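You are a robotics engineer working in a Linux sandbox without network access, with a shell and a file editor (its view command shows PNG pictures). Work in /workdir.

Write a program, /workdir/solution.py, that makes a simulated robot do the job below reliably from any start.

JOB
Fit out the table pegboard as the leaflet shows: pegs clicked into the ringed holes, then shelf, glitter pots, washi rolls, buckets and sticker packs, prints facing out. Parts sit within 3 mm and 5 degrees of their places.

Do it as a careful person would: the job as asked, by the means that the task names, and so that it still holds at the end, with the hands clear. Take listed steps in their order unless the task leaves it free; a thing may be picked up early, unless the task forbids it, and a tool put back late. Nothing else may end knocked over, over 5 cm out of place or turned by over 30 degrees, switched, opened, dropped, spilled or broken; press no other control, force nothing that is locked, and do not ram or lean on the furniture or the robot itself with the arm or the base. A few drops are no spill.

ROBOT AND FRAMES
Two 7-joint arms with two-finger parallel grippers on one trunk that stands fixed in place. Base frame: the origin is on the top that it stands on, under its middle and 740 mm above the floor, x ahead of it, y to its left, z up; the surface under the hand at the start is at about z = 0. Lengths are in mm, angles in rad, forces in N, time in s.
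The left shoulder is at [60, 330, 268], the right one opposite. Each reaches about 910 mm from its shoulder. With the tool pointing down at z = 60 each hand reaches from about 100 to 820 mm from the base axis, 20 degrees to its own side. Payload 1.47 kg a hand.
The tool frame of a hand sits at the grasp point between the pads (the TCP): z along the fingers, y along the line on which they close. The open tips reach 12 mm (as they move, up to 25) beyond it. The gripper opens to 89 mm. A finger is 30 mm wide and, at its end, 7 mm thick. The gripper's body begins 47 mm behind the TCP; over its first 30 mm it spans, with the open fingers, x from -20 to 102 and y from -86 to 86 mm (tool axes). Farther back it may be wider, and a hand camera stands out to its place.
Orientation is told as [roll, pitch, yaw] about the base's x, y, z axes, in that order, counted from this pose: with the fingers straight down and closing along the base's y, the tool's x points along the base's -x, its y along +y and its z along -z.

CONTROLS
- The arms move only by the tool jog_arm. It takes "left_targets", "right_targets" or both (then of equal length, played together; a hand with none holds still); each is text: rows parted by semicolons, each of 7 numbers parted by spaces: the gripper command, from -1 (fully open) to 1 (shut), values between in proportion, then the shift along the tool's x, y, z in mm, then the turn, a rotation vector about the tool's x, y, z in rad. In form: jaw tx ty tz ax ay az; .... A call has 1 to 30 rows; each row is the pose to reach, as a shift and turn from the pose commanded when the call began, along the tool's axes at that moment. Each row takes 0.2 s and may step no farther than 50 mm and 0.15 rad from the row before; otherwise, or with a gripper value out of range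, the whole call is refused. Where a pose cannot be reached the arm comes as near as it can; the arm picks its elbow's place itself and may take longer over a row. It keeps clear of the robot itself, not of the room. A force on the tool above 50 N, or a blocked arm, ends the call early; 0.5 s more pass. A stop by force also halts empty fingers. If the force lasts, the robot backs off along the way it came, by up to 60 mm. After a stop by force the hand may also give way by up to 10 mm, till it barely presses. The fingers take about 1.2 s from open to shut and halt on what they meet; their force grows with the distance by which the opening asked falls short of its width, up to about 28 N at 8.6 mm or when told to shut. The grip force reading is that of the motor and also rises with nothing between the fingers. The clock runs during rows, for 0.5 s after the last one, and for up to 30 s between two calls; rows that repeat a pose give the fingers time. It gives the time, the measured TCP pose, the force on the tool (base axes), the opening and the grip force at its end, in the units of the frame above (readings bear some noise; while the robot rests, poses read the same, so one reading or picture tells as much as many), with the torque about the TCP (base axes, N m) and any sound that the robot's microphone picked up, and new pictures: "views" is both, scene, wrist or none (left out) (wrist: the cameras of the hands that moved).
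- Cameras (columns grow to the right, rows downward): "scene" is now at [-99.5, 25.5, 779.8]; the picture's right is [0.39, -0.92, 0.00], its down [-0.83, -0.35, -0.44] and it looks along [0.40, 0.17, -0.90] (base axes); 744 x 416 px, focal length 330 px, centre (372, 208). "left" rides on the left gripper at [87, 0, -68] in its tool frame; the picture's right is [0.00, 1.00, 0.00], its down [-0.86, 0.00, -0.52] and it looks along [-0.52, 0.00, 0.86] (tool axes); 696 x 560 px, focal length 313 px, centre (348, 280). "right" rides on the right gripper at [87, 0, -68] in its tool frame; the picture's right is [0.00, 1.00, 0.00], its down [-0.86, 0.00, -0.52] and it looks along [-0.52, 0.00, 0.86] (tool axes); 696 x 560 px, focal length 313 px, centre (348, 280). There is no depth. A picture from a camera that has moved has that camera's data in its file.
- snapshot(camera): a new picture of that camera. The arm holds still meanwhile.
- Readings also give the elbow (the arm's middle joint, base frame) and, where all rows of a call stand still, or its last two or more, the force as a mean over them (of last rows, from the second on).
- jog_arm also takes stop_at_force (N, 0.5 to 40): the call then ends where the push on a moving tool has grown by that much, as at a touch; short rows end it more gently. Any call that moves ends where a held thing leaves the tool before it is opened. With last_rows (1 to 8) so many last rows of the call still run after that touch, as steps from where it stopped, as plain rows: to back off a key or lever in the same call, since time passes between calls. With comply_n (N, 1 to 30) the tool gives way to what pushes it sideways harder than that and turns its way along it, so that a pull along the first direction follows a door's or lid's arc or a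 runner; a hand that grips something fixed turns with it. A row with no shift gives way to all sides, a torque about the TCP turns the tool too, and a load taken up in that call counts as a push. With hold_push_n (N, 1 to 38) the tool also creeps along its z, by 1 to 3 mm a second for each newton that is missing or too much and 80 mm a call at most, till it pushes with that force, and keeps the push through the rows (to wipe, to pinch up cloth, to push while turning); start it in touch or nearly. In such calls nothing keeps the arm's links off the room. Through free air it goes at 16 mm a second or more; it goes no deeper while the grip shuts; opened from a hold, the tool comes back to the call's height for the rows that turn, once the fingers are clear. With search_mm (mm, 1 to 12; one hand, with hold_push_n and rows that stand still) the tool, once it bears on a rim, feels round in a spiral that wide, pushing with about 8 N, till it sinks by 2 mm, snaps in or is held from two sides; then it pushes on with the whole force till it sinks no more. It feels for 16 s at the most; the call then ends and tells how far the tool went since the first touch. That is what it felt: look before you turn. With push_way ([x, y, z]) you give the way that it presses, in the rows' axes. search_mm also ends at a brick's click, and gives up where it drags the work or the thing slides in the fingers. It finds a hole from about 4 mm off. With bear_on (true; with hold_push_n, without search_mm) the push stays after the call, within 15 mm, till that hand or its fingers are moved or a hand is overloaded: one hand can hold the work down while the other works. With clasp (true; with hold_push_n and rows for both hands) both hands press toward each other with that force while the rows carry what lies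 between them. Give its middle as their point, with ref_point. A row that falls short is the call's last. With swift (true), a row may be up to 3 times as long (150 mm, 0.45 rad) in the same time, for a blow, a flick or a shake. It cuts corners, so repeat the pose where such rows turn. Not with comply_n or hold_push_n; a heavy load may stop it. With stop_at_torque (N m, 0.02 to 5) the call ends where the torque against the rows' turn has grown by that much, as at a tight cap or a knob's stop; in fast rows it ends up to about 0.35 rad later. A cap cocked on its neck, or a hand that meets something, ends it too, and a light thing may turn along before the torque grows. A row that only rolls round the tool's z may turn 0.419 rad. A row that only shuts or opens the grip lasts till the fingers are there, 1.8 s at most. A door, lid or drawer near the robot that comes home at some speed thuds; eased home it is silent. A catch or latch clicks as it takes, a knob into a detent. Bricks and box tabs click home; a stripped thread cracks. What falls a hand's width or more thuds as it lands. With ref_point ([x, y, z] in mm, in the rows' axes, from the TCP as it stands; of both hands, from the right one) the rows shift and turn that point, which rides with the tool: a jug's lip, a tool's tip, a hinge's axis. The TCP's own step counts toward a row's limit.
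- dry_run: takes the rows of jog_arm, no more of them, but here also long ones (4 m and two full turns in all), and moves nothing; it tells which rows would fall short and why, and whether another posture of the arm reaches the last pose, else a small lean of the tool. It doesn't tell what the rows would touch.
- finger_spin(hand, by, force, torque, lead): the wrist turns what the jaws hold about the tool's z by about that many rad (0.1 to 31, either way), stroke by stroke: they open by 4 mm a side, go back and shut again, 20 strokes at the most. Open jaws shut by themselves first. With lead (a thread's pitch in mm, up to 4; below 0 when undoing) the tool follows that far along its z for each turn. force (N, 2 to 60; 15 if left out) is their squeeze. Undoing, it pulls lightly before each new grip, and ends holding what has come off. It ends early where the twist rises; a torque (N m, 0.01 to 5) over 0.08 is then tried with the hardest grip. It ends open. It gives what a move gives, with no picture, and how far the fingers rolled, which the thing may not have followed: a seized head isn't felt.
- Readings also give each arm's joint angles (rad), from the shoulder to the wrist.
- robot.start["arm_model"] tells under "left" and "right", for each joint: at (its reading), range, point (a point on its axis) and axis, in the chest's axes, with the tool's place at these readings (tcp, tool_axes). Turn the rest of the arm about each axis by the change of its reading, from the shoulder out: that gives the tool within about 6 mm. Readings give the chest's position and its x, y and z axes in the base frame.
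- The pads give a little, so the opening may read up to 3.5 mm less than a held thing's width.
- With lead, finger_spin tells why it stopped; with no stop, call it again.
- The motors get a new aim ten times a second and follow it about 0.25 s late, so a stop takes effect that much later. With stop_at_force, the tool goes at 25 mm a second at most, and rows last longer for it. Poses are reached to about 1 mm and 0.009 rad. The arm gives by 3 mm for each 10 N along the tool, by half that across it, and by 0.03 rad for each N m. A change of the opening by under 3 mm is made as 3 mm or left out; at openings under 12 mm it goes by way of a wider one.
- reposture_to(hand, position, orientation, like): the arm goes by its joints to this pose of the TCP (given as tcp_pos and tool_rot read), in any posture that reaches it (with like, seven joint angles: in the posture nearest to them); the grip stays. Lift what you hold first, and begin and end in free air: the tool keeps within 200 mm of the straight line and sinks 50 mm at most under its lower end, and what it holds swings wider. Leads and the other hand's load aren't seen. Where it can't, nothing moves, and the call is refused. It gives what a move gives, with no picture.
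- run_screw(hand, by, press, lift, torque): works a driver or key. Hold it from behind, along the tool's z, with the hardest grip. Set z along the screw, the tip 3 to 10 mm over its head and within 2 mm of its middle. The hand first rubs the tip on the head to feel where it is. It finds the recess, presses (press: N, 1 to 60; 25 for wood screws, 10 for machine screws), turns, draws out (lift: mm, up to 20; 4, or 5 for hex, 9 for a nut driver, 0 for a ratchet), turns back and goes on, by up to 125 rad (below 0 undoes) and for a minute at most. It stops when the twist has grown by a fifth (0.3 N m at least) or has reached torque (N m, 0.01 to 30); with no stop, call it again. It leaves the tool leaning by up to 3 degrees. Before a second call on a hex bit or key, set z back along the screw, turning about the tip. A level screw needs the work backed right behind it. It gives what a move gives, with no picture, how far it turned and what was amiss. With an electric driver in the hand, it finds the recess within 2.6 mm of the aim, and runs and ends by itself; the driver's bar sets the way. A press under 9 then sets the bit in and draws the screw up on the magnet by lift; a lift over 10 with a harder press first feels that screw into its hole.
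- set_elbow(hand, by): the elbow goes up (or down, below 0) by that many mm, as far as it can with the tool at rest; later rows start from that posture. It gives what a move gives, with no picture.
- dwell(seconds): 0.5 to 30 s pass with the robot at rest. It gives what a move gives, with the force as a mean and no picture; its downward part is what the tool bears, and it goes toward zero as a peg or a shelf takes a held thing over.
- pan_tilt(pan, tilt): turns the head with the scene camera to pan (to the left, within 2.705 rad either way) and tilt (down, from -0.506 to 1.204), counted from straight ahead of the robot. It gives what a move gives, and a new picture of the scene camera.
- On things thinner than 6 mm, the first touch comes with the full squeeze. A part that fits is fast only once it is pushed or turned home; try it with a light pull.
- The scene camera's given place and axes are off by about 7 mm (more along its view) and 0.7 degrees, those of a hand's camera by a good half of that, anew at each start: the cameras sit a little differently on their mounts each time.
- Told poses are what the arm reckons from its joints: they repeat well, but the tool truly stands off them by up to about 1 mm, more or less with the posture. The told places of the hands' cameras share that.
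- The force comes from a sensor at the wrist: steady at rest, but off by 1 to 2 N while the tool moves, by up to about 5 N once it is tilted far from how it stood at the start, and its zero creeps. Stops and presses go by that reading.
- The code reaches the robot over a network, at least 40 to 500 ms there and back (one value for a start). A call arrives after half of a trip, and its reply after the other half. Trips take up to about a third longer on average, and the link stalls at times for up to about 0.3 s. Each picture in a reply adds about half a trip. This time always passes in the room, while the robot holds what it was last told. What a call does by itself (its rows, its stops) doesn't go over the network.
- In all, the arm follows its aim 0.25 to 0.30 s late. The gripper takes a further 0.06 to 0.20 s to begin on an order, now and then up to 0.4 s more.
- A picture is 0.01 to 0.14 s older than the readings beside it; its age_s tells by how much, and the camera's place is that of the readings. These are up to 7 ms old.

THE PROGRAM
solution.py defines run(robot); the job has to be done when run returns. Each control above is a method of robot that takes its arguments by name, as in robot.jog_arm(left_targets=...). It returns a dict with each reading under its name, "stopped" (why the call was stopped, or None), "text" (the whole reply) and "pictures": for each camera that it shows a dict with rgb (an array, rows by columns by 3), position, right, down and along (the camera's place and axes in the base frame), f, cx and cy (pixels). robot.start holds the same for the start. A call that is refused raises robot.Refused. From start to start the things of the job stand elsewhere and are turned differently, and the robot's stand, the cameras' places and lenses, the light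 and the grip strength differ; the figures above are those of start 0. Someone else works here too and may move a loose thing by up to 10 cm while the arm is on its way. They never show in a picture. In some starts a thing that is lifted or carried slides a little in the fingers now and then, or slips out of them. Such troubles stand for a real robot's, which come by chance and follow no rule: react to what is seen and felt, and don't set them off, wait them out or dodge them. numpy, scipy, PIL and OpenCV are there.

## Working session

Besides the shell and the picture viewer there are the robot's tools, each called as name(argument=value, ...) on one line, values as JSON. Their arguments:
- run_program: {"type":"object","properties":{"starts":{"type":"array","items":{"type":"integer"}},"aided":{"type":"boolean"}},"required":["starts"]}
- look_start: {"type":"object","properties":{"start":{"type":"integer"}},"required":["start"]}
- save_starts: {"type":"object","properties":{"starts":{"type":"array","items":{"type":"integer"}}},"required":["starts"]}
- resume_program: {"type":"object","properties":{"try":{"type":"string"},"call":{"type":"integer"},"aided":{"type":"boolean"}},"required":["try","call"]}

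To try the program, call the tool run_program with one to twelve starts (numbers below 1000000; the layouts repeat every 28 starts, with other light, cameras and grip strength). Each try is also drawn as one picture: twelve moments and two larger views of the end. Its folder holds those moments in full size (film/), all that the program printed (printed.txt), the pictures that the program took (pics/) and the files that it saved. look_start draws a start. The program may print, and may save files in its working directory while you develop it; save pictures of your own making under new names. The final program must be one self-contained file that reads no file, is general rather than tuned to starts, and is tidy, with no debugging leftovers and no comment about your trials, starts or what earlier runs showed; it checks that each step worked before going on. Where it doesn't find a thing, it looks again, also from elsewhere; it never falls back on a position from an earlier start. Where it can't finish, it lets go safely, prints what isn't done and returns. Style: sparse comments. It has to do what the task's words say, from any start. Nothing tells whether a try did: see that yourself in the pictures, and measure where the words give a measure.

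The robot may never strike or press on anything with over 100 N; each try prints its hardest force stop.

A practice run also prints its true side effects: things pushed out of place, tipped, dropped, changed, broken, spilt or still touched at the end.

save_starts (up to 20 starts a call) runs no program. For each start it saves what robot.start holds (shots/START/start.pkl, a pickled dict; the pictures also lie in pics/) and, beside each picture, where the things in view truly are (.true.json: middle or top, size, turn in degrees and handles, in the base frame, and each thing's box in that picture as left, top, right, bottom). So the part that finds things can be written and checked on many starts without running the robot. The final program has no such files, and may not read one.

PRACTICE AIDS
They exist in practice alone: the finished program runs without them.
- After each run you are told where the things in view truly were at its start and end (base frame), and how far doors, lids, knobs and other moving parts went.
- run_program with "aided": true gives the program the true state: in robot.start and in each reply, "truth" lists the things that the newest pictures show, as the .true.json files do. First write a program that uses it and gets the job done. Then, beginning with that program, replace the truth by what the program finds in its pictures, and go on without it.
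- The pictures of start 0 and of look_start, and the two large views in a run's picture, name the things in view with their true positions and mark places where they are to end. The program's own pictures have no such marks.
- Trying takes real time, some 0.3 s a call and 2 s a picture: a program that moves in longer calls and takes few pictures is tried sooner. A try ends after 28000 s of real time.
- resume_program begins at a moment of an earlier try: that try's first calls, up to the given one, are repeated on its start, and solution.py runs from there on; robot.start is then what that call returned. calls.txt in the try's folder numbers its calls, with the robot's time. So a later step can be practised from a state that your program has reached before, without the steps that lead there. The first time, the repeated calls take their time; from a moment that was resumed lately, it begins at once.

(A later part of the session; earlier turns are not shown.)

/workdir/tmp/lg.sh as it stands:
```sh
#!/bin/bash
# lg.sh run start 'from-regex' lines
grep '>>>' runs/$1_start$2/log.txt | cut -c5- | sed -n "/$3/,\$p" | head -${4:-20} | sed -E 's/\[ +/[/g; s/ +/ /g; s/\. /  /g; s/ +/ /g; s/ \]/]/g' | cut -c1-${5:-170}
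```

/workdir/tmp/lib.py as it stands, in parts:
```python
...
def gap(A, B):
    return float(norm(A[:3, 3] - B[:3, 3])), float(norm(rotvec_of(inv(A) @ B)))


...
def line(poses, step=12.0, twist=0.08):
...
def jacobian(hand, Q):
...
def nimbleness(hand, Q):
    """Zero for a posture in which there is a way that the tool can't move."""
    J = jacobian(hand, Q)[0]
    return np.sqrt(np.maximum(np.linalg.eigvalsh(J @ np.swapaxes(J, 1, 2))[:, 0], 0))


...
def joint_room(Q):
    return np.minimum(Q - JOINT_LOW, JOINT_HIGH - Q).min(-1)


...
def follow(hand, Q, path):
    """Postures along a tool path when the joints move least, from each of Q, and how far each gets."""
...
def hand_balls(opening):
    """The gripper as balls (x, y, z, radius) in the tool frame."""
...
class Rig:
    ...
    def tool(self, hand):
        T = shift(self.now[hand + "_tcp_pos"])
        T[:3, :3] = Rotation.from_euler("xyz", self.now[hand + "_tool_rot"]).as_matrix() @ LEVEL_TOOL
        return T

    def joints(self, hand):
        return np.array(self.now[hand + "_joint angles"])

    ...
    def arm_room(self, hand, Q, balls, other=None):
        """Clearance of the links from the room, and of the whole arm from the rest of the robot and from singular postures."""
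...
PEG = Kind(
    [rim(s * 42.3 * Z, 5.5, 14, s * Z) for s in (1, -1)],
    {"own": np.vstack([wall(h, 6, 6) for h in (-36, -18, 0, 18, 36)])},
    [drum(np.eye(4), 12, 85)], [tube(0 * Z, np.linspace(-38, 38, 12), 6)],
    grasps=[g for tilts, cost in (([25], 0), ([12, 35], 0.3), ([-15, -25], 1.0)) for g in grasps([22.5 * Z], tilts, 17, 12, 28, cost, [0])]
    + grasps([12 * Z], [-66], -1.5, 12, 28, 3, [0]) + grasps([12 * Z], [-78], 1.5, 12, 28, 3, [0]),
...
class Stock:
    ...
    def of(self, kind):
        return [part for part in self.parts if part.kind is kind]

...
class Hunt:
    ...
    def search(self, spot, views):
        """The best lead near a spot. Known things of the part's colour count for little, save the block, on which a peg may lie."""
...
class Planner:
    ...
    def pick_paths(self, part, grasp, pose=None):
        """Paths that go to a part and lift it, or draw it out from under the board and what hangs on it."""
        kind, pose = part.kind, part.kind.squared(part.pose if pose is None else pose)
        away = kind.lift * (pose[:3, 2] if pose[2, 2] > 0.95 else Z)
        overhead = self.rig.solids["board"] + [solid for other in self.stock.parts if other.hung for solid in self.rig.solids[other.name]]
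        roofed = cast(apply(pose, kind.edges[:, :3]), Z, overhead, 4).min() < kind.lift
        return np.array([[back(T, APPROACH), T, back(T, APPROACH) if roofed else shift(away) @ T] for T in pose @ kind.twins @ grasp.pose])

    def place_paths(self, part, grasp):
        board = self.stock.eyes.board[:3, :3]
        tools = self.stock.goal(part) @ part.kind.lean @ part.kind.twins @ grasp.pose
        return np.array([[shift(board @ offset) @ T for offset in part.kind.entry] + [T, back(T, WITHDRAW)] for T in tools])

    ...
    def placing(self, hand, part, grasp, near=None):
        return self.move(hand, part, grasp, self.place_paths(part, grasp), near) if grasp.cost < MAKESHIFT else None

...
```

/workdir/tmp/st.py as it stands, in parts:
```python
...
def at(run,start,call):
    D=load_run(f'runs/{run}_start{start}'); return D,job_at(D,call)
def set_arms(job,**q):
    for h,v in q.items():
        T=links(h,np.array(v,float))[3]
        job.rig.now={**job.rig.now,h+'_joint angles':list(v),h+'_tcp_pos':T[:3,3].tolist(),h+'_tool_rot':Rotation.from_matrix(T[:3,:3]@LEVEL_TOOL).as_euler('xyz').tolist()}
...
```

```bash
cd /workdir; grep -h 'search_mm' runs/028_start174/log.txt | sed -E "s/'push_way': \[[^]]*\]//; s/ q\[.*//" | cut -c1-330 | head -14; grep -B3 -h 'search_mm' runs/028_start174/log.txt | grep -v search_mm | sed -E "s/ q\[.*//" | cut -c1-200 | sed -n '13,20p'; for r in 028; do for s in 169 171 174 182 185 188 190 193 194 195; do echo $s $(grep '>>>   seat' runs/${r}_start$s/log.txt | awk '{printf "%s ", $3}') press $(grep -c '>>> press' runs/${r}_start$s/log.txt); done; done
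```

```text
#65 jog_arm {'left_targets': 3, 'hold_push_n': 18.0, 'search_mm': 4, } t=179.6 ['the left tool went since the first touch: [19.0, 3.1, -2.0]', 'heard: snap', 'stopped in row 3 (left hand): it sank and bears again, or is held from two sides; the commanded pose is now the measured one'] l:[521.4, 139.5, 100.3] F[-0.6, -0.9, 0.7] w
#84 jog_arm {'left_targets': 3, 'hold_push_n': 18.0, 'search_mm': 4, } t=220.9 ['the left tool went since the first touch: [6.1, -0.6, 0.2]', 'heard: snap', 'stopped in row 3 (left hand): it sank and bears again, or is held from two sides; the commanded pose is now the measured one'] l:[521.1, 68.6, 103.2] F[-0.9, 0.0, 0.0] w12.
#104 jog_arm {'left_targets': 3, 'hold_push_n': 18.0, 'search_mm': 4, } t=262.6 ['the left tool went since the first touch: [12.4, -0.8, 0.6]', 'heard: snap', 'stopped in row 3 (left hand): it sank and bears again, or is held from two sides; the commanded pose is now the measured one'] l:[521.0, -2.8, 103.7] F[-0.8, 0.3, -0.3] w
#124 jog_arm {'left_targets': 3, 'hold_push_n': 18.0, 'search_mm': 4, } t=306.4 ['the left tool went since the first touch: [5.5, 0.0, -0.8]', 'stopped in row 3 (left hand): it sank and bears again, or is held from two sides; the commanded pose is now the measured one'] l:[513.8, -137.5, 170.4] F[-0.9, 0.8, 0.4] w12.0
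#142 jog_arm {'left_targets': 3, 'hold_push_n': 18.0, 'search_mm': 4, } t=348.4 ['the left tool went since the first touch: [8.0, -1.2, -0.8]', 'stopped in row 3 (left hand): it sank and bears again, or is held from two sides; the commanded pose is now the measured one'] l:[517.1, -135.3, 172.5] F[-0.4, -0.1, 0.5] w12.0
#166 jog_arm {'left_targets': 3, 'hold_push_n': 18.0, 'search_mm': 4, } t=399.8 ['the left tool went since the first touch: [8.3, -0.9, -1.2]', 'stopped in row 3 (left hand): it sank and bears again, or is held from two sides; the commanded pose is now the measured one'] l:[517.3, -134.7, 172.6] F[-0.4, -0.4, 0.8] w12.0
#183 jog_arm {'left_targets': 3, 'hold_push_n': 18.0, 'search_mm': 4, } t=433.9 ['the left tool went since the first touch: [11.9, -1.0, -0.6]', 'heard: snap', 'stopped in row 3 (left hand): it sank and bears again, or is held from two sides; the commanded pose is now the measured one'] l:[521.3, -134.1, 173.7] F[-1.0, 0.3, 0.0]
#203 jog_arm {'left_targets': 3, 'hold_push_n': 18.0, 'search_mm': 4, } t=483.4 ['the left tool went since the first touch: [12.0, -0.3, 0.1]', 'stopped in row 3 (left hand): it sank and bears again, or is held from two sides; the commanded pose is now the measured one'] l:[515.2, -278.2, 170.6] F[-0.8, 0.7, 0.7] w12.0
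#220 jog_arm {'left_targets': 3, 'hold_push_n': 18.0, 'search_mm': 4, } t=517.6 ['the left tool went since the first touch: [6.8, -1.2, -0.5]', 'stopped in row 3 (left hand): it sank and bears again, or is held from two sides; the commanded pose is now the measured one'] l:[515.3, -277.7, 170.3] F[-0.5, 0.5, 0.4] w12.0
#237 jog_arm {'left_targets': 3, 'hold_push_n': 18.0, 'search_mm': 4, } t=550.8 ['the left tool went since the first touch: [7.1, -1.4, -0.8]', 'stopped in row 3 (left hand): it sank and bears again, or is held from two sides; the commanded pose is now the measured one'] l:[515.8, -277.2, 170.8] F[-0.9, 0.6, 0.5] w12.0
#263 jog_arm {'left_targets': 3, 'hold_push_n': 18.0, 'search_mm': 4, } t=602.1 ['the left tool went since the first touch: [6.4, -0.9, -0.8]', 'stopped in row 3 (left hand): it sank and bears again, or is held from two sides; the commanded pose is now the measured one'] l:[515.6, -277.4, 171.0] F[-0.8, 1.4, 0.4] w12.0
#280 jog_arm {'left_targets': 3, 'hold_push_n': 18.0, 'search_mm': 4, } t=634.9 ['the left tool went since the first touch: [7.8, -1.6, -1.1]', 'stopped in row 3 (left hand): it sank and bears again, or is held from two sides; the commanded pose is now the measured one'] l:[516.9, -275.8, 172.1] F[-0.2, 1.0, 0.5] w12.0
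#341 jog_arm {'left_targets': 3, 'hold_push_n': 18.0, 'search_mm': 4, } t=764.3 ['the left tool went since the first touch: [12.1, -1.2, -1.0]', 'heard: snap', 'stopped in row 3 (left hand): it sank and bears again, or is held from two sides; the commanded pose is now the measured one'] l:[521.0, 136.7, 236.5] F[-0.5, 0.6, 0.1] 
#358 jog_arm {'left_targets': 3, 'hold_push_n': 18.0, 'search_mm': 4, } t=803.8 ['the left tool went since the first touch: [6.3, -0.9, 0.0]', 'heard: snap', 'stopped in row 3 (left hand): it sank and bears again, or is held from two sides; the commanded pose is now the measured one'] l:[521.4, -3.6, 237.4] F[-0.7, 0.9, -0.1] w1
>>>   slid v18l False L0.64 arm [-0.1  0.2 -0.2] -
#122 jog_arm {'left_targets': 5, 'stop_at_force': 6.0} t=302.0 [] l:[496.5, -136.9, 171.5] F[0.1, 0.2, -0.7] w12.0
#123 jog_arm {'left_targets': 2, 'stop_at_force': 6.0} t=303.1 [] l:[500.0, -137.6, 171.2] F[0.1, 0.3, 0.0] w12.0
--
>>>   measure v21l,22r L0.68 slide [ 5.7 -0.1  8.9  0.  -3.1 -0. ] arm [-0.1  0.3 -0.2] w 12.0 -
#140 jog_arm {'left_targets': 5, 'stop_at_force': 6.0} t=344.0 [] l:[497.0, -132.6, 173.5] F[0.4, 0.0, -0.1] w12.0
#141 jog_arm {'left_targets': 2, 'stop_at_force': 6.0} t=345.1 [] l:[499.6, -133.9, 173.8] F[0.3, 0.1, -0.1] w12.0
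--
169 1 1 1 1 1 1 1 1 1 press 0
171 1 1 1 1 1 1 1 1 1 press 0
174 1 1 1 1 0 1 1 1 1 press 5
182 1 1 1 1 0 1 1 1 1 press 2
185 1 1 1 1 1 1 1 1 1 press 0
188 1 1 1 1 1 1 1 1 1 press 0
190 1 1 1 1 1 1 1 1 1 press 0
193 1 1 1 1 1 1 1 1 1 press 0
194 1 1 1 1 1 1 1 1 press 0
195 1 1 1 1 1 1 1 1 1 press 0
```

```bash
cd /workdir; grep -A14 '>>> press' runs/028_start174/log.txt | grep -v 'dwell\|snapshot' | sed -E "s/'push_way': \[[^]]*\]//; s/ q\[.*//" | cut -c1-190 | head -60; grep -A14 '>>> press' runs/028_start182/log.txt | grep '>>>\|hold_push' | sed -E "s/'push_way': \[[^]]*\]//; s/ q\[.*//" | cut -c1-190
```

```text
>>> press peg 5 t645 #287 left cost 1.9 ?
#288 jog_arm {'right_targets': 21} t=650.4 [] r:[172.8, -735.1, 455.3] F[0.0, -0.2, 0.5] w88.8
#289 jog_arm {'left_targets': 1} t=652.0 [] l:[458.1, -243.0, 189.8] F[0.2, 0.6, 0.1] w0.0
#290 jog_arm {'left_targets': 9} t=654.9 [] l:[432.6, -275.1, 170.5] F[0.4, 0.6, 0.3] w0.0
#293 jog_arm {'left_targets': 7, 'stop_at_force': 6.0} t=660.3 ["stopped in row 7 (left hand): the force on the tool changed by as much as was asked; the commanded pose now lies on the row's
>>>   feel stopped #293 stopped in row 7 (left hand): the force on the tool changed by as much [-9.7 -1.  -0.7] [-0.9  1.   0.5]
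#294 jog_arm {'left_targets': 15, 'hold_push_n': 29.0, } t=664.0 [] l:[480.1, -281.3, 166.3] F[-28.9, 11.4, 3.2] w0.0
#295 jog_arm {'left_targets': 4} t=665.5 [] l:[454.9, -270.8, 172.7] F[0.7, 0.4, 0.2] w0.0
>>>   press False True
>>> press peg 5 t666 #295 left cost 1.6 ?
#296 jog_arm {'left_targets': 1} t=666.7 [] l:[455.0, -270.7, 172.9] F[0.6, 0.5, 0.1] w0.0
#297 jog_arm {'left_targets': 4} t=668.6 [] l:[432.9, -275.0, 170.5] F[0.2, 0.4, 0.1] w0.0
#300 jog_arm {'left_targets': 7, 'stop_at_force': 6.0} t=673.7 ["stopped in row 7 (left hand): the force on the tool changed by as much as was asked; the commanded pose now lies on the row's
>>>   feel stopped #300 stopped in row 7 (left hand): the force on the tool changed by as much [-10.   -2.1  -1.3] [-0.9  0.7  0.5]
#301 jog_arm {'left_targets': 15, 'hold_push_n': 32.0, } t=677.5 [] l:[479.7, -283.6, 164.6] F[-31.9, 11.2, 3.4] w0.0
#302 jog_arm {'left_targets': 5} t=679.2 [] l:[457.2, -269.7, 174.6] F[0.3, 0.3, 0.4] w0.0
>>>   press False True
>>> press peg 5 t679 #302 left cost 1.7 ?
#303 jog_arm {'left_targets': 1} t=680.3 [] l:[457.3, -269.8, 174.2] F[0.0, 0.6, 0.3] w0.0
#304 jog_arm {'left_targets': 6} t=682.6 [] l:[432.9, -275.0, 169.2] F[0.3, 0.5, 0.2] w0.0
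#307 jog_arm {'left_targets': 7, 'stop_at_force': 6.0} t=687.8 ["stopped in row 7 (left hand): the force on the tool changed by as much as was asked; the commanded pose now lies on the row's
>>>   feel stopped #307 stopped in row 7 (left hand): the force on the tool changed by as much [-9.2 -2.1 -1.3] [-1.   0.6  0.7]
#308 jog_arm {'left_targets': 15, 'hold_push_n': 35.0, } t=691.5 [] l:[480.3, -283.3, 163.2] F[-36.0, 14.5, 4.1] w0.0
#309 jog_arm {'left_targets': 5} t=693.3 [] l:[459.2, -270.4, 173.0] F[0.8, 0.6, 0.1] w0.0
>>>   press False True
>>> press peg 5 t693 #309 left cost 1.7 ?
#310 jog_arm {'left_targets': 1} t=694.4 [] l:[459.6, -270.4, 173.1] F[0.3, 0.4, 0.3] w0.0
#311 jog_arm {'left_targets': 4} t=696.3 [] l:[432.1, -275.2, 168.3] F[0.5, 0.7, 0.2] w0.0
#314 jog_arm {'left_targets': 7, 'stop_at_force': 6.0} t=701.5 ["stopped in row 7 (left hand): the force on the tool changed by as much as was asked; the commanded pose now lies on the row's
>>>   feel stopped #314 stopped in row 7 (left hand): the force on the tool changed by as much [-9.4 -1.7 -0.8] [-0.9  1.   0.2]
#315 jog_arm {'left_targets': 15, 'hold_push_n': 35.0, } t=705.3 [] l:[480.5, -283.7, 163.5] F[-35.9, 14.3, 4.7] w0.0
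#316 jog_arm {'left_targets': 5} t=707.0 ['heard: snap'] l:[459.1, -269.1, 173.4] F[0.4, 0.6, 0.2] w0.0
>>>   press False True
>>> press peg 5 t707 #316 left cost 1.8 ?
#317 jog_arm {'left_targets': 1} t=708.1 [] l:[458.8, -269.3, 172.9] F[0.2, 0.5, 0.2] w0.0
#318 jog_arm {'left_targets': 4} t=709.7 [] l:[433.1, -275.5, 169.1] F[0.3, 0.8, 0.1] w0.0
#321 jog_arm {'left_targets': 7, 'stop_at_force': 6.0} t=714.7 [] l:[482.5, -275.8, 168.7] F[-2.5, -0.2, 0.2] w0.0
#322 jog_arm {'left_targets': 2, 'stop_at_force': 6.0} t=716.1 ["stopped in row 2 (left hand): the force on the tool changed by as much as was asked; the commanded pose now lies on the row's
>>>   feel stopped #322 stopped in row 2 (left hand): the force on the tool changed by as much [-5.4 -1.7 -0.9] [-0.8  1.2  0.3]
#323 jog_arm {'left_targets': 15, 'hold_push_n': 35.0, } t=719.9 [] l:[484.6, -287.4, 161.4] F[-35.0, 6.9, 0.6] w0.0
#324 jog_arm {'left_targets': 5} t=721.6 [] l:[462.1, -267.2, 174.6] F[0.6, 0.7, 0.1] w0.0
>>>   press True True
>>> pick peg 6 t722 #324 left cost 2.9 g0
#325 jog_arm {'left_targets': 1} t=723.6 [] l:[462.3, -267.4, 174.6] F[0.5, 0.6, 0.2] w28.0
#326 jog_arm {'left_targets': 2, 'stop_at_force': 10.0} t=725.7 [] l:[462.2, -267.2, 200.8] F[0.5, 0.5, -0.2] w28.0
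#327 jog_arm {'left_targets': 30} t=732.5 [] l:[424.8, 250.1, 167.7] F[0.7, 0.6, -0.3] w28.0
>>> press peg 5 t343 #142 left cost 0.4 ?
>>>   feel stopped #149 stopped in row 2 (left hand): the force on the tool changed by as much [-5.6 -2.  -2.1] [ 1.4  0.9 -5.6]
#150 jog_arm {'left_targets': 15, 'hold_push_n': 29.0, } t=357.0 [] l:[483.8, -134.7, 163.2] F[-27.8, 9.6, -4.3] w0.0
>>>   press False True
>>> press peg 5 t359 #151 left cost 0.2 ?
>>>   feel stopped #158 stopped in row 2 (left hand): the force on the tool changed by as much [-4.1 -1.8 -0.8] [ 1.7  1.  -5.6]
#159 jog_arm {'left_targets': 15, 'hold_push_n': 32.0, } t=372.1 [] l:[486.6, -139.9, 161.8] F[-33.1, 6.2, -4.4] w0.0
>>>   press True True
>>> pick peg 6 t374 #160 left cost 4.9 g2
```

```bash
cd /workdir; grep -A26 '>>> pick peg 5' runs/028_start182/log.txt | grep '>>>\|hold_push\|heard' | sed -E "s/'push_way': \[[^]]*\]//; s/ q\[.*//" | cut -c1-290; grep -n 'heard' runs/028_start182/log.txt | sed -E "s/'push_way': \[[^]]*\]//" | grep -o "^[0-9]*:#[0-9]* [a-z_]*\|heard: [a-z ]*" | paste -sd' ' | cut -c1-900; cat > tmp/a4.py <<'E'
from st import *
import re,glob
rows=[]
for f in sorted(glob.glob('runs/02[3-8]_*/log.txt')):
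    prev=None
    for l in open(f):
        m=re.search(r' ([lr]):(\[.*?\]) F(\[.*?\]) w[\d.-]+ q(\[.*?\])',l) if l[0]=='#' else None
        if not m: continue
        cur=('left' if m[1]=='l' else 'right',*(np.array(eval(x)) for x in m.groups()[1:]))
        if 'hold_push_n' in l and 'search' not in l and prev and abs(cur[2][0])>15: rows.append((f[5:17],prev,cur))
        prev=cur
print(len(rows))
def C(h,q,k):
    J=jacobian(h,q[None])[0][0][:3]; return J@np.diag(1/k)@J.T*1000
def res(x):
    k=np.exp(x); r=[]
    for n,p,c in rows: r+=list(((c[1]-p[1])-C(c[0],c[3],k)@(c[2]-p[2]))[1:])
    return np.r_[r,(x-np.log(k0))*1.0]
k0=np.array([1500,1500,1000,1000,1000,800,800.])
s=least_squares(res,np.log(k0),loss='soft_l1'); k=np.exp(s.x); print(k.round())
for n,p,c in rows: print(n,c[0],c[1].round(),'F',(c[2]-p[2]).round(),'d',(c[1]-p[1]).round(1),'model',(C(c[0],c[3],k)@(c[2]-p[2])).round(1),'Cx',(C(c[0],c[3],k)[0]*10).round(1))
E
OMP_NUM_THREADS=1 timeout 200 python tmp/a4.py
```

```text
>>> pick peg 5 t287 #120 left cost 2.8 g0
>>>   confirm v19l True L0.78 moved [-0.1 -0.   0.1] est-true [-1.1  0.5 -0.3] yaw 96 tilt 0
>>>  place t308 #131 cost 1.4
>>>   slid v20l False L0.66 arm [0.2 0.3 0.1] est-true [ 0.3  1.4 -0.2] yaw 90 tilt 90
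#138 jog_arm {'left_targets': 3, 'hold_push_n': 18.0, 'search_mm': 4, } t=337.6 ['the left tool went since the first touch: [3.5, 0.1, 1.7]'] l:[519.4, -129.9, 175.2] F[-4.4, 1.2, -4.3] w11.9
>>>   !trouble no place to look from look
>>>   measure v21l L0.51 slide [-0.1  0.3 -0.4 -0.  -0.   0. ] arm [ 0.1 -0.2  0.3] w 11.9 est-true [0.6 1.  0.5] yaw 91 tilt 88
>>>   seat 0 [-2.6 -0.5  1.7] [-4.5  0.9 -4.2]
80:#62 jog_arm heard: snap 103:#80 jog_arm heard: snap 126:#98 jog_arm heard: snap 151:#118 jog_arm heard: snap 194:#151 jog_arm heard: snap 242:#188 jog_arm heard: snap 266:#207 jog_arm heard: snap 288:#224 jog_arm heard: snap 312:#243 jog_arm heard: snap
15
[2226. 1453.  778.  789. 1478. 1432.  800.]
023_start30/ left [ 518. -280.  170.] F [-19.   2.   0.] d [ 0.5 -0.4 -0.1] model [-9.8 -5.7 -3. ] Cx [5.5 3.2 1.6]
023_start30/ left [ 517. -280.  309.] F [-20.   1.   0.] d [ 0.7 -1.1 -0.9] model [-8.4 -7.1 -2.4] Cx [4.4 3.8 1.4]
023_start33/ left [522.  55. 312.] F [-9. -5. -5.] d [2.7 1.4 1.2] model [-2.5 -2.5 -1.2] Cx [1.8 1.6 0.2]
023_start33/ left [517. -87. 319.] F [-16.  -1.  -1.] d [ 0.4 -0.7  0.9] model [-5.  -3.7 -0.2] Cx [ 2.9  2.2 -0.1]
023_start38/ left [517. 289.  97.] F [-16.  -0.   1.] d [ 0.4 -0.5 -0.9] model [-2.6  0.2 -2.2] Cx [ 1.7 -0.2  1.5]
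023_start44/ left [530. 195. 241.] F [-16.   1.   2.] d [14.6  1.5 -0.5] model [-1.   0.9 -1.5] Cx [ 0.7 -0.3  1.2]
026_start126 right [481. 158. 236.] F [-28.  -8.   0.] d [ 0.9  4.7 -3. ] model [-8.6  4.8 -2.9] Cx [ 3.9 -2.6  0.7]
026_start126 right [481. 159. 235.] F [-31.  -9.   1.] d [ 1.2  5.6 -4.3] model [-9.5  5.3 -3.1] Cx [ 3.9 -2.6  0.8]
028_start174 left [ 480. -281.  166.] F [-28.  10.   3.] d [ 0.8 -5.2 -3.3] model [-10.3  -5.2  -4.1] Cx [4.9 2.9 1.6]
028_start174 left [ 480. -284.  165.] F [-31.  10.   3.] d [ 1.  -6.4 -4.3] model [-12.   -6.1  -4.3] Cx [5.  2.8 1.6]
028_start174 left [ 480. -283.  163.] F [-35.  14.   3.] d [ 1.  -5.8 -4.6] model [-12.6  -6.1  -4.7] Cx [4.8 2.7 1.5]
028_start174 left [ 480. -284.  164.] F [-35.  13.   4.] d [ 1.2 -6.8 -4.7] model [-12.8  -6.4  -3.7] Cx [4.8 2.7 1.5]
028_start174 left [ 485. -287.  161.] F [-34.   6.   0.] d [  1.4 -10.4  -6.7] model [-15.1  -7.8  -5.6] Cx [4.9 2.7 1.5]
028_start182 left [ 484. -135.  163.] F [-29.   9.   1.] d [ 1.3 -3.8 -4.9] model [-8.  -4.  -5.1] Cx [3.6 2.6 1.6]
028_start182 left [ 487. -140.  162.] F [-35.   5.   1.] d [ 2.4 -9.2 -7.5] model [-11.3  -7.1  -5.7] Cx [3.7 2.6 1.6]
```

```bash
cd /workdir; tmp/lg.sh 028 182 'inspect' 90 160 | grep -v 'search\|connect' | head -64
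```

```text
inspect t1739 #808
 check shelf v113l,114l False L0.49 done False off [-1.7 -1 -1.2 0.1 -0.3 -0.8] est-true [10.8 -2.8 0.6] yaw -100 tilt 3
 check gold pot v113l,114l True L0.48 done True off [-1.9 1.2 0.4 0.3 -2.3 0] est-true [0.5 -0.7 -0.5] yaw -140 tilt 3
 check pink pot v113l,114l True L0.47 done False off [-8.5 -1.8 -0.4 0.6 -1.8 0] est-true [4.2 -3.7 0.6] yaw -71 tilt 3
 check blue pot v113l,114l False L0.36 done False off [-1.4 -0.7 -0.6 1 -1.6 0] est-true [20.5 -3.6 1.4] yaw 67 tilt 3
 check black roll v113l,114l True L0.77 done True off [0.1 -1.4 -0.4 0 0.7 -0.4] est-true [-0.1 0.7 0] yaw -90 tilt 90
 check pink roll v113l,114l True L0.76 done True off [2.3 -0.4 -0.6 -0 0.2 1.3] est-true [-0.8 0.7 0.8] yaw 89 tilt 90
 check teal roll v113l,114l True L0.80 done True off [1 1.5 -0.3 0 0.8 -0.3] est-true [0 1.5 0.2] yaw -91 tilt 90
 check teal bucket v115l,116l True L0.75 done True off [1.5 -0.7 0.5 0.2 0.1 3] est-true [0.9 1.3 0.9] yaw 90 tilt 1
 check red bucket v115l,116l True L0.73 done True off [2.4 0.3 0.3 1 1.2 2.3] est-true [1 1.4 0.6] yaw -89 tilt 1
 check star pack v115l,116l True L0.85 done True off [2.7 -0.2 -0.3 -0.2 -1.1 -0.6] est-true [0.8 0.9 0.5] yaw -90 tilt 1
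 check dot pack v115l,116l True L0.84 done True off [0.2 -0.2 0.3 -1.8 -0.5 1.1] est-true [-0.5 0.9 1.2] yaw -90 tilt 2
 !trouble the hands can't get at it advance
 !trouble the hands can't get at it advance
 !trouble the hands can't get at it advance
mend pink pot t1793 #829 left cost 1.7 g0
 check pink pot v117l,118r True L0.51 done False off [-14.4 2.6 -0.7 0.6 -2.9 0] est-true [-1.8 0.7 0.3] yaw -71 tilt 3
 measure v119l,120r L0.75 slide [-1.1 0 0.7 0 0.2 -0] arm [-0.1 -0.1 -0.1] w 29.5 est-true [0.8 1.3 -0.1] yaw -71 tilt 3
 !trouble the recess was not found back_out
 place t1901 #889 cost 1.1
 measure v121l,122r L0.77 slide [0 -0 -0.3 -0 -0 0] arm [0.1 -0.3 0] w 29.5 est-true [0.2 0.8 -0.3] yaw -70 tilt 1
 !trouble the recess was not found back_out
 place t2003 #941 cost 1.2
 measure v123l,124r L0.74 slide [-0 0 0.3 0 0 -0] arm [0.2 -0.2 -0.1] w 29.5 est-true [0.6 1.9 0.5] yaw -70 tilt 0
 !trouble the recess was not found back_out
 place t2105 #992 cost 1.1
 measure v125l,126r L0.78 slide [-0.5 0.1 0.5 -0 0.6 0] arm [-0 -0.2 0] w 29.5 est-true [1.1 1.9 0.3] yaw -69 tilt 1
 !trouble the recess was not found back_out
 place t2206 #1044 cost 1.1
 measure v127l,128r L0.76 slide [0.5 -0.3 -0.1 0.1 0 -0.1] arm [0.1 -0.2 -0.1] w 29.5 est-true [0.4 1.2 -0] yaw -69 tilt 0
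 !trouble the recess was not found back_out
 set_down t2308 #1095 cost 1.0
 measure v129l,130r L0.80 slide [0.3 -0.2 -0 0.1 -0.1 -0.1] arm [0 0 0.] w 29.5 est-true [-0.6 1.5 -0.1] yaw 98 tilt 0
 feel stopped #1110 stopped in row 2 (left hand): the force on the tool changed by as much [-0.1 -0.2 4.6] [-0.7 -0.9 1.6]
mend blue pot t2351 #1112 left cost 1.8 g1
 check blue pot v131l,132r True L0.49 done False off [-8.8 -1.8 -3.5 0.8 -2.1 0] est-true [7.7 -1.3 -1.3] yaw 72 tilt 3
 measure v133l,134r L0.63 slide [-0.5 -0.5 0.1 -0 -0.2 -0] arm [0 0 0.] w 29.9 est-true [-0.1 1.6 -1.9] yaw 78 tilt 3
 !trouble the recess was not found back_out
 place t2471 #1177 cost 1.2
 measure v135l,136r L0.76 slide [0.8 0.5 -2.1 -0 0.2 -0] arm [0 0 0.] w 29.9 est-true [-0.1 1.4 0.1] yaw 63 tilt 1
 !trouble the recess was not found back_out
 place t2574 #1229 cost 1.5
 measure v137l,138r L0.75 slide [0.2 0.2 -0 -0 0.1 -0] arm [0 0 0.] w 29.9 est-true [-0.6 0.9 0.5] yaw 49 tilt 1
 !trouble the recess was not found back_out
 place t2676 #1281 cost 1.4
 measure v139l,140r L0.76 slide [0.2 -0.1 0.1 -0 0.1 -0] arm [0 0 0.] w 29.9 est-true [0.2 1.2 1] yaw 49 tilt 1
 peck 13 [-3.3 0.9 -0.1] [0.9 -0.2 0.2]
 check blue pot v141l,142r True L0.58 done False off [-5 0.6 -0.7 0.4 0.7 -0] est-true [-1.3 1 0.2] yaw 49 tilt 2
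mend blue pot t2769 #1330 left cost 1.3 g1
 check blue pot v143l,144r True L0.53 done False off [-4.6 1.2 -0.9 2.1 -0.3 0] est-true [-0.8 1.6 -0.1] yaw 49 tilt 2
 measure v145l,146r L0.74 slide [0.3 -0.2 0.4 0 -0.4 0] arm [0 0 0.] w 29.9 est-true [-1.3 1.3 -0.4] yaw 49 tilt 2
 peck 13 [-2.5 1.1 -1.1] [1.1 -0.1 -0.2]
 check blue pot v147l,148r True L0.52 done True off [-2.9 0.2 -0.9 -1.3 -1 -0] est-true [-1.1 1 -0] yaw 49 tilt 2
pick pink pot t2873 #1389 left cost 2.7 g2
 confirm v149l,150l True L0.76 moved [1.1 -0.3 -0.5] est-true [0.6 0.9 -0] yaw 98 tilt 0
 place t2906 #1405 cost 1.7
 measure v151l,152r L0.70 slide [-0.8 -0.1 0.1 0 -0.6 -0] arm [0.1 -0.1 0.2] w 29.9 est-true [0 2 -0.2] yaw -8 tilt 1
 peck 13 [-2.3 0.5 -0.1] [0.7 -0.5 0.7]
 check pink pot v153l,154r True L0.55 done False off [-5.1 0.1 -0.6 0.2 -1 0] est-true [-1.3 0.6 -0.1] yaw -9 tilt 3
mend pink pot t2998 #1459 left cost 1.3 g2
 check pink pot v155l,156r True L0.55 done False off [-4.9 0.2 -0.8 0.4 -2.3 0] est-true [-1.2 0.7 -0.2] yaw -9 tilt 3
 measure v157l,158r L0.68 slide [-1.3 0.3 -0.1 0 -0.4 -0] arm [0.1 -0.1 0.4] w 29.9 est-true [0.6 1.3 -0.3] yaw -9 tilt 3
 peck 4 [-1.2 0.7 -0.4] [1.4 -0.3 1.2]
 check pink pot v159l,160r True L0.55 done True off [-2.8 -0.1 -0.5 0.3 -1.3 0] est-true [-1.3 0.9 -0] yaw -10 tilt 2
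```

```bash
cd /workdir; for s in 185 174 169 182 193; do grep -B9 "can't follow" runs/028_start$s/log.txt | grep -v 'dwell\|snapshot' | sed -E "s/F\[[^]]*\] //; s/jog_arm \{[^}]*\} //; s/t=[0-9.]* //" | grep -B3 "can't follow" | cut -c1-150 | head -24; done | head -70
```

```text
#116 reposture_to {'hand': 'left', 'position': [390.44422499671805, 456.052796312937, 118.66625117618287], 'orientation': [-0.20696563191452078, 0.333
#117 [] l:[386.5, 569.4, 145.8] w27.8 q[0.417, -0.504, -1.021, 2.655, -1.145, 0.665, -1.813]
>>>   confirm v17l True L0.66 moved [ 1.2 -0.8  0. ] est-true [-0.6 -0.6 -0.2] yaw 90 tilt 0
>>>   !trouble the arm can't follow fail
--
#284 [] l:[468.8, 372.6, 397.9] w69.6 q[-0.618, -0.408, 0.621, 1.981, -0.255, 1.358, 2.203]
>>>   measure v34r,35l L0.73 slide [-0.6 -0.6  0.5  0.1 -0.2 -0. ] arm [-0.6  0.4 -0.2] w 15.2 est-true [-0.2  0.4 -0.5] yaw 90 tilt 0
#287 [] l:[172.5, 734.5, 456.7] w69.6 q[-1.14, -0.147, -0.14, 1.545, -0.023, 1.702, 2.22]
>>>   !trouble the arm can't follow fail
--
#292 [] l:[467.8, 371.9, 398.6] w69.6 q[-0.641, -0.428, 0.637, 1.991, -0.241, 1.346, 2.187]
>>>   measure v36r,37l L0.74 slide [-0.2 -0.1  0.3  0.1 -0.   0.1] arm [-0.3  0.2 -0.2] w 15.2 est-true [ 0.1  0.3 -0.5] yaw 90 tilt 0
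#295 [] l:[172.0, 733.3, 457.0] w69.6 q[-1.159, -0.15, -0.122, 1.546, -0.019, 1.703, 2.199]
>>>   !trouble the arm can't follow fail
--
#302 [] l:[470.7, 373.9, 397.6] w69.6 q[-0.702, -0.426, 0.679, 1.977, -0.222, 1.347, 2.175]
>>>   measure v38r,39l L0.78 slide [-0.2  0.   0.1  0.1  0.1  0.1] arm [-0.4  0.1 -0.2] w 15.2 est-true [-0.7  0.3 -0.6] yaw 90 tilt 1
#305 [] l:[172.4, 733.9, 458.1] w69.6 q[-1.204, -0.152, -0.084, 1.548, -0.012, 1.696, 2.182]
>>>   !trouble the arm can't follow fail
--
#312 [] l:[449.1, 451.5, 417.6] w69.6 q[-0.908, -0.483, 0.391, 1.997, 0.337, 1.346, 2.581]
>>>   measure v40r,41l L0.81 slide [0.1 0.  0.4 0.2 0.1 0.1] arm [-0.4  0.1 -0. ] w 15.2 est-true [-0.2  0.4 -0.3] yaw 90 tilt 0
#315 [] l:[172.3, 733.9, 457.6] w69.6 q[-1.204, -0.152, -0.082, 1.55, -0.016, 1.696, 2.208]
>>>   !trouble the arm can't follow fail
#437 [] r:[481.8, -50.5, 382.0] w69.6 q[-0.81, -0.316, 0.979, 1.918, 0.939, 1.335, -1.958]
>>>   measure v72l,73r L0.74 slide [ 1.5  0.1 -0.7  0.2  0.4 -0.3] arm [-0.1  0.5  0.1] w 14.8 est-true [-0.1  0.3 -0.6] yaw -90 tilt 0
#440 [] r:[171.1, -732.9, 456.5] w69.6 q[-1.569, -0.157, 0.229, 1.553, 0.04, 1.702, -1.993]
>>>   !trouble the arm can't follow fail
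--
#447 [] r:[492.1, -28.2, 398.4] w69.6 q[-1.285, -0.429, 1.37, 1.655, 0.927, 1.545, -2.398]
>>>   measure v74l,75r L0.74 slide [-0.4  0.1  0.6 -0.3  0.   0.1] arm [0.2 0.6 0.1] w 14.8 est-true [ 0.9 -0.2 -1. ] yaw -90 tilt 1
#450 [] r:[169.5, -732.8, 457.0] w69.6 q[-1.934, -0.182, 0.538, 1.548, 0.094, 1.709, -2.285]
>>>   !trouble the arm can't follow fail
--
#455 [] r:[491.2, -27.7, 398.6] w69.6 q[-1.246, -0.387, 1.372, 1.663, 0.883, 1.506, -2.363]
>>>   measure v76l,77r L0.74 slide [-0.   0.  -0.7  0.   0.  -0.1] arm [-0.2  0.7  0.2] w 14.8 est-true [-0.1  0.2 -0.5] yaw -90 tilt 0
#458 [] r:[175.2, -735.4, 456.4] w69.6 q[-1.901, -0.164, 0.524, 1.538, 0.087, 1.707, -2.271]
>>>   !trouble the arm can't follow fail
--
#465 [] r:[491.8, -28.3, 399.2] w69.6 q[-1.293, -0.45, 1.36, 1.651, 0.948, 1.564, -2.393]
>>>   measure v78l,79r L0.75 slide [ 0.5  0.   0.6 -0.1 -0.1  0.1] arm [-0.1  0.3  0. ] w 14.8 est-true [ 0.3  0.1 -0.4] yaw -90 tilt 0
#468 [] r:[171.8, -734.1, 453.8] w69.6 q[-1.93, -0.18, 0.532, 1.559, 0.103, 1.698, -2.288]
>>>   !trouble the arm can't follow fail
#107 reposture_to {'hand': 'left', 'position': [269.8574357668295, 553.3662930743676, 164.18311163228864], 'orientation': [-0.12212101103057083, -0.71
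#108 [] l:[393.9, 499.1, 146.8] w27.7 q[0.71, 0.34, -1.216, 2.096, 0.195, 1.361, -0.38]
>>>   confirm v17l True L0.71 moved [-0.2  0.1  0.1] est-true [-0.6  0.5 -0.2] yaw 90 tilt 0
>>>   !trouble the arm can't follow fail
--
#114 reposture_to {'hand': 'left', 'position': [371.9423087763615, 519.7937481226305, 148.9592457968962], 'orientation': [-0.025555521705520112, -0.34
#115 [] l:[350.9, 525.0, 146.5] w27.7 q[0.347, -0.29, -1.121, 2.44, 0.143, 1.033, 1.012]
>>>   confirm v18l True L0.68 moved [ 0.2  0.2 -0.1] est-true [-0.4  0.7 -0.3] yaw 90 tilt 0
>>>   !trouble the arm can't follow fail
--
#165 reposture_to {'hand': 'left', 'position': [305.2169134880414, 424.349716456749, 124.32101827764419], 'orientation': [-0.5734144120243618, -0.2676
#166 [] l:[395.7, 479.0, 145.8] w27.7 q[1.204, 0.339, -1.901, 2.391, 0.752, 1.22, 0.688]
>>>   confirm v25l True L0.72 moved [ 0.6 -0.2  0.1] est-true [ 0.2  0.2 -0.5] yaw 90 tilt 0
>>>   !trouble the arm can't follow fail
--
#245 reposture_to {'hand': 'left', 'position': [440.6432056373592, 411.67536799448095, 246.46567462695543], 'orientation': [-0.0015429688040211609, -0
#246 [] l:[440.6, 411.5, 146.8] w27.7 q[1.098, -0.452, -1.072, 2.532, -1.019, 1.028, -1.134]
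>>>   confirm v34l True L0.78 moved [0.4 0.5 0.2] -
>>>   !trouble the arm can't follow fail
#165 reposture_to {'hand': 'left', 'position': [296.7373840219743, 558.4040286021509, 166.74115622519307], 'orientation': [-0.4913869208734498, -0.323
#166 [] l:[358.9, 520.1, 139.0] w28.1 q[0.463, 0.271, -1.36, 2.25, 0.658, 1.415, 0.419]
>>>   confirm v24l True L0.73 moved [ 0.6 -0.7  0.3] est-true [-1.1 -0.4 -0.2] yaw 96 tilt 0
>>>   !trouble the arm can't follow fail
--
#668 [] r:[422.1, -113.2, 328.7] w56.5 q[-0.375, -0.625, 0.581, 2.346, 0.862, 1.134, 1.894]
>>>   measure v90l,91r L0.70 slide [ 1.4  0.8  0.8  6.3 -0.8 -3.5] arm [-0.2  0.4 -0.7] w 48.2 est-true [0.  0.2 1. ] yaw 97 tilt 2
#671 [] r:[170.7, -732.6, 458.9] w56.5 q[-1.141, -0.152, -0.14, 1.545, -0.024, 1.707, 1.913]
```

```bash
cd /workdir; cat > tmp/a5.py <<'E'
from st import *
import re
def qs(start,call):
    q={}
    for l in open(f'runs/028_start{start}/log.txt'):
        if l[0]=='#':
            if int(l.split()[0][1:])>call: break
            for m in re.finditer(r' ([lr]):\[.*?\] F\[.*?\] w[\d.-]+ q(\[.*?\])',l): q['left' if m[1]=='l' else 'right']=eval(m[2])
    return q
def why(job,hand,path,balls):
    rig=job.rig
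    track,ok=follow(hand,rig.joints(hand)[None],line([rig.tool(hand)]+list(path),20))
    t=track[0]
    print('  ok',ok[0].astype(int),'room',rig.arm_room(hand,t,balls).round(),'nimble',nimbleness(hand,t).min().round(3),'jr',joint_room(t).min().round(2),'q',t[0].round(2),t[-1].round(2))
for start,call in ((185,287),(185,305),(174,440),(174,458)):
    D,job=at('028',start,call); set_arms(job,**qs(start,call)); h,p,g=job.hold
    paths=job.planner.place_paths(p,g); i=np.argmin([gap(P[0],job.rig.tool(h))[0]+100*gap(P[0],job.rig.tool(h))[1] for P in paths])
    print(start,call,h,gap(paths[i][0],job.rig.tool(h))); why(job,h,paths[i],hand_balls(g.gape))
    m=job.planner.placing(h,p,g); print('  plan',m and (m.cost,m.first.round(2),m.last.round(2)))
for start,call in ((185,117),(169,108),(169,166),(169,246),(182,166)):
    D,job=at('028',start,call); set_arms(job,**qs(start,call)); h='left'
    p=[p for p in job.stock.of(PEG) if not p.hung][0]
    c=[(gap(P[0],job.rig.tool(h)),P,g) for g in PEG.grasps for P in job.planner.pick_paths(p,g)]
    d,P,g=min(c,key=lambda c:c[0][0]+100*c[0][1]); print(start,call,p.name,np.round(d,2)); why(job,h,P,hand_balls(g.gape))
E
OMP_NUM_THREADS=1 timeout 400 python tmp/a5.py
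```

```text
185 287 right (0.7239212896036857, 0.0022767548306959645)
  ok [1 1 1 1 1 1 1 0 0 0 0] room [19. 19. 31. 27. 21. 14. 14. 28. 38. 45. 35.] nimble 0.053 jr 0.67 q [ 1.04  0.98  0.29  1.05 -2.3   0.79  0.62] [ 1.01  0.84  0.25  1.32 -2.38  0.84  0.79]
  plan (np.float64(4.170155218715575), array([ 1.02,  0.98,  0.32,  1.06, -2.32,  0.8 ,  0.61]), array([ 0.98,  0.84,  0.3 ,  1.32, -2.4 ,  0.86,  0.78]))
185 305 right (0.3232284502704957, 0.009471794917721618)
  ok [1 1 1 1 1 1 1 0 0 0 0] room [18. 19. 32. 27. 21. 14. 14. 28. 39. 45. 36.] nimble 0.054 jr 0.66 q [ 1.05  0.98  0.28  1.05 -2.3   0.79  0.62] [ 1.01  0.84  0.24  1.32 -2.39  0.84  0.8 ]
  plan (np.float64(7.7361965506265), array([ 1.16,  0.96,  0.05,  1.04, -2.19,  0.71,  0.7 ]), array([ 1.16,  0.83,  0.02,  1.31, -2.31,  0.76,  0.88]))
174 440 left (0.4520017960575814, 0.00233722312800809)
  ok [1 1 1 1 1 1 0 0 0 0 0] room [ 26.  26.  21.  13.   2.   6.  18.   5. -15.  18.  23.] nimble 0.006 jr 0.33 q [-0.33 -0.39  1.3   2.58 -1.9   0.94  1.13] [-0.91  0.16  2.    2.63 -2.05  1.43  1.  ]
  plan (np.float64(0.9281464953318974), array([-0.37, -0.45,  1.33,  2.57, -1.89,  0.88,  1.14]), array([-0.42, -0.47,  1.43,  2.59, -1.86,  0.9 ,  1.19]))
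174 458 left (0.8013154223055656, 0.004191703621775846)
  ok [1 1 1 1 1 1 0 0 0 0 0] room [ 26.  26.  20.  12.   2.   7.  19.   7. -14.  31.  31.] nimble 0.007 jr 0.3 q [-0.32 -0.39  1.3   2.58 -1.9   0.94  1.12] [-0.6   0.53  1.72  2.66 -2.21  1.74  0.84]
  plan (np.float64(4.708266241937071), array([-0.39, -0.48,  1.35,  2.57, -1.87,  0.85,  1.15]), array([-0.44, -0.51,  1.45,  2.58, -1.84,  0.87,  1.19]))
185 117 peg 4 [1.42 0.01]
  ok [1 1 1 1 0 0 0 0 0 0 0] room [47. 47. 39. 27.  9.  1. 11. 22. 33. 42. 50.] nimble 0.032 jr 0.3 q [ 0.42 -0.5  -1.02  2.65 -1.14  0.66 -1.81] [ 0.47 -0.5  -1.06  2.55 -1.07  0.71 -1.92]
169 108 peg 3 [1.07 0.  ]
  ok [1 1 1 1 1 1 1 1 1 1 1] room [39. 39. 39. 40. 41. 42. 35. 27. 17.  5. -8.] nimble 0.017 jr 0.67 q [ 0.71  0.34 -1.22  2.1   0.2   1.36 -0.38] [ 1.09 -0.07 -1.51  2.18 -0.13  1.4  -0.09]
169 166 peg 5 [0.28 0.  ]
  ok [1 1 1 1 1 1 0 0 0 0 0] room [32. 31. 25. 16.  6.  3. 11. 22. 33. 41. 48.] nimble 0.034 jr 0.47 q [ 1.2   0.34 -1.9   2.39  0.75  1.22  0.69] [ 1.39  0.43 -2.05  2.39  0.79  1.31  0.75]
169 246 peg 8 [0.66 0.  ]
  ok [1 1 1 1 1 0 0 0 0 0 0] room [ 47.  47.  38.  28.  14. -10.  27.  35.  42.  49.  55.] nimble 0.013 jr 0.4 q [ 1.1  -0.45 -1.07  2.53 -1.02  1.03 -1.13] [ 0.9  -0.41 -0.95  2.49 -0.93  1.   -1.29]
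182 166 peg 6 [0.48 0.  ]
  ok [1 1 1 1 1 1 1 1 0 0 0] room [21. 21. 22. 25. 28. 32. 20.  5. 12. 19. 29.] nimble 0.038 jr 0.57 q [ 0.46  0.27 -1.36  2.25  0.66  1.41  0.42] [ 1.07  0.28 -1.9   2.32  0.68  1.47  0.51]
```

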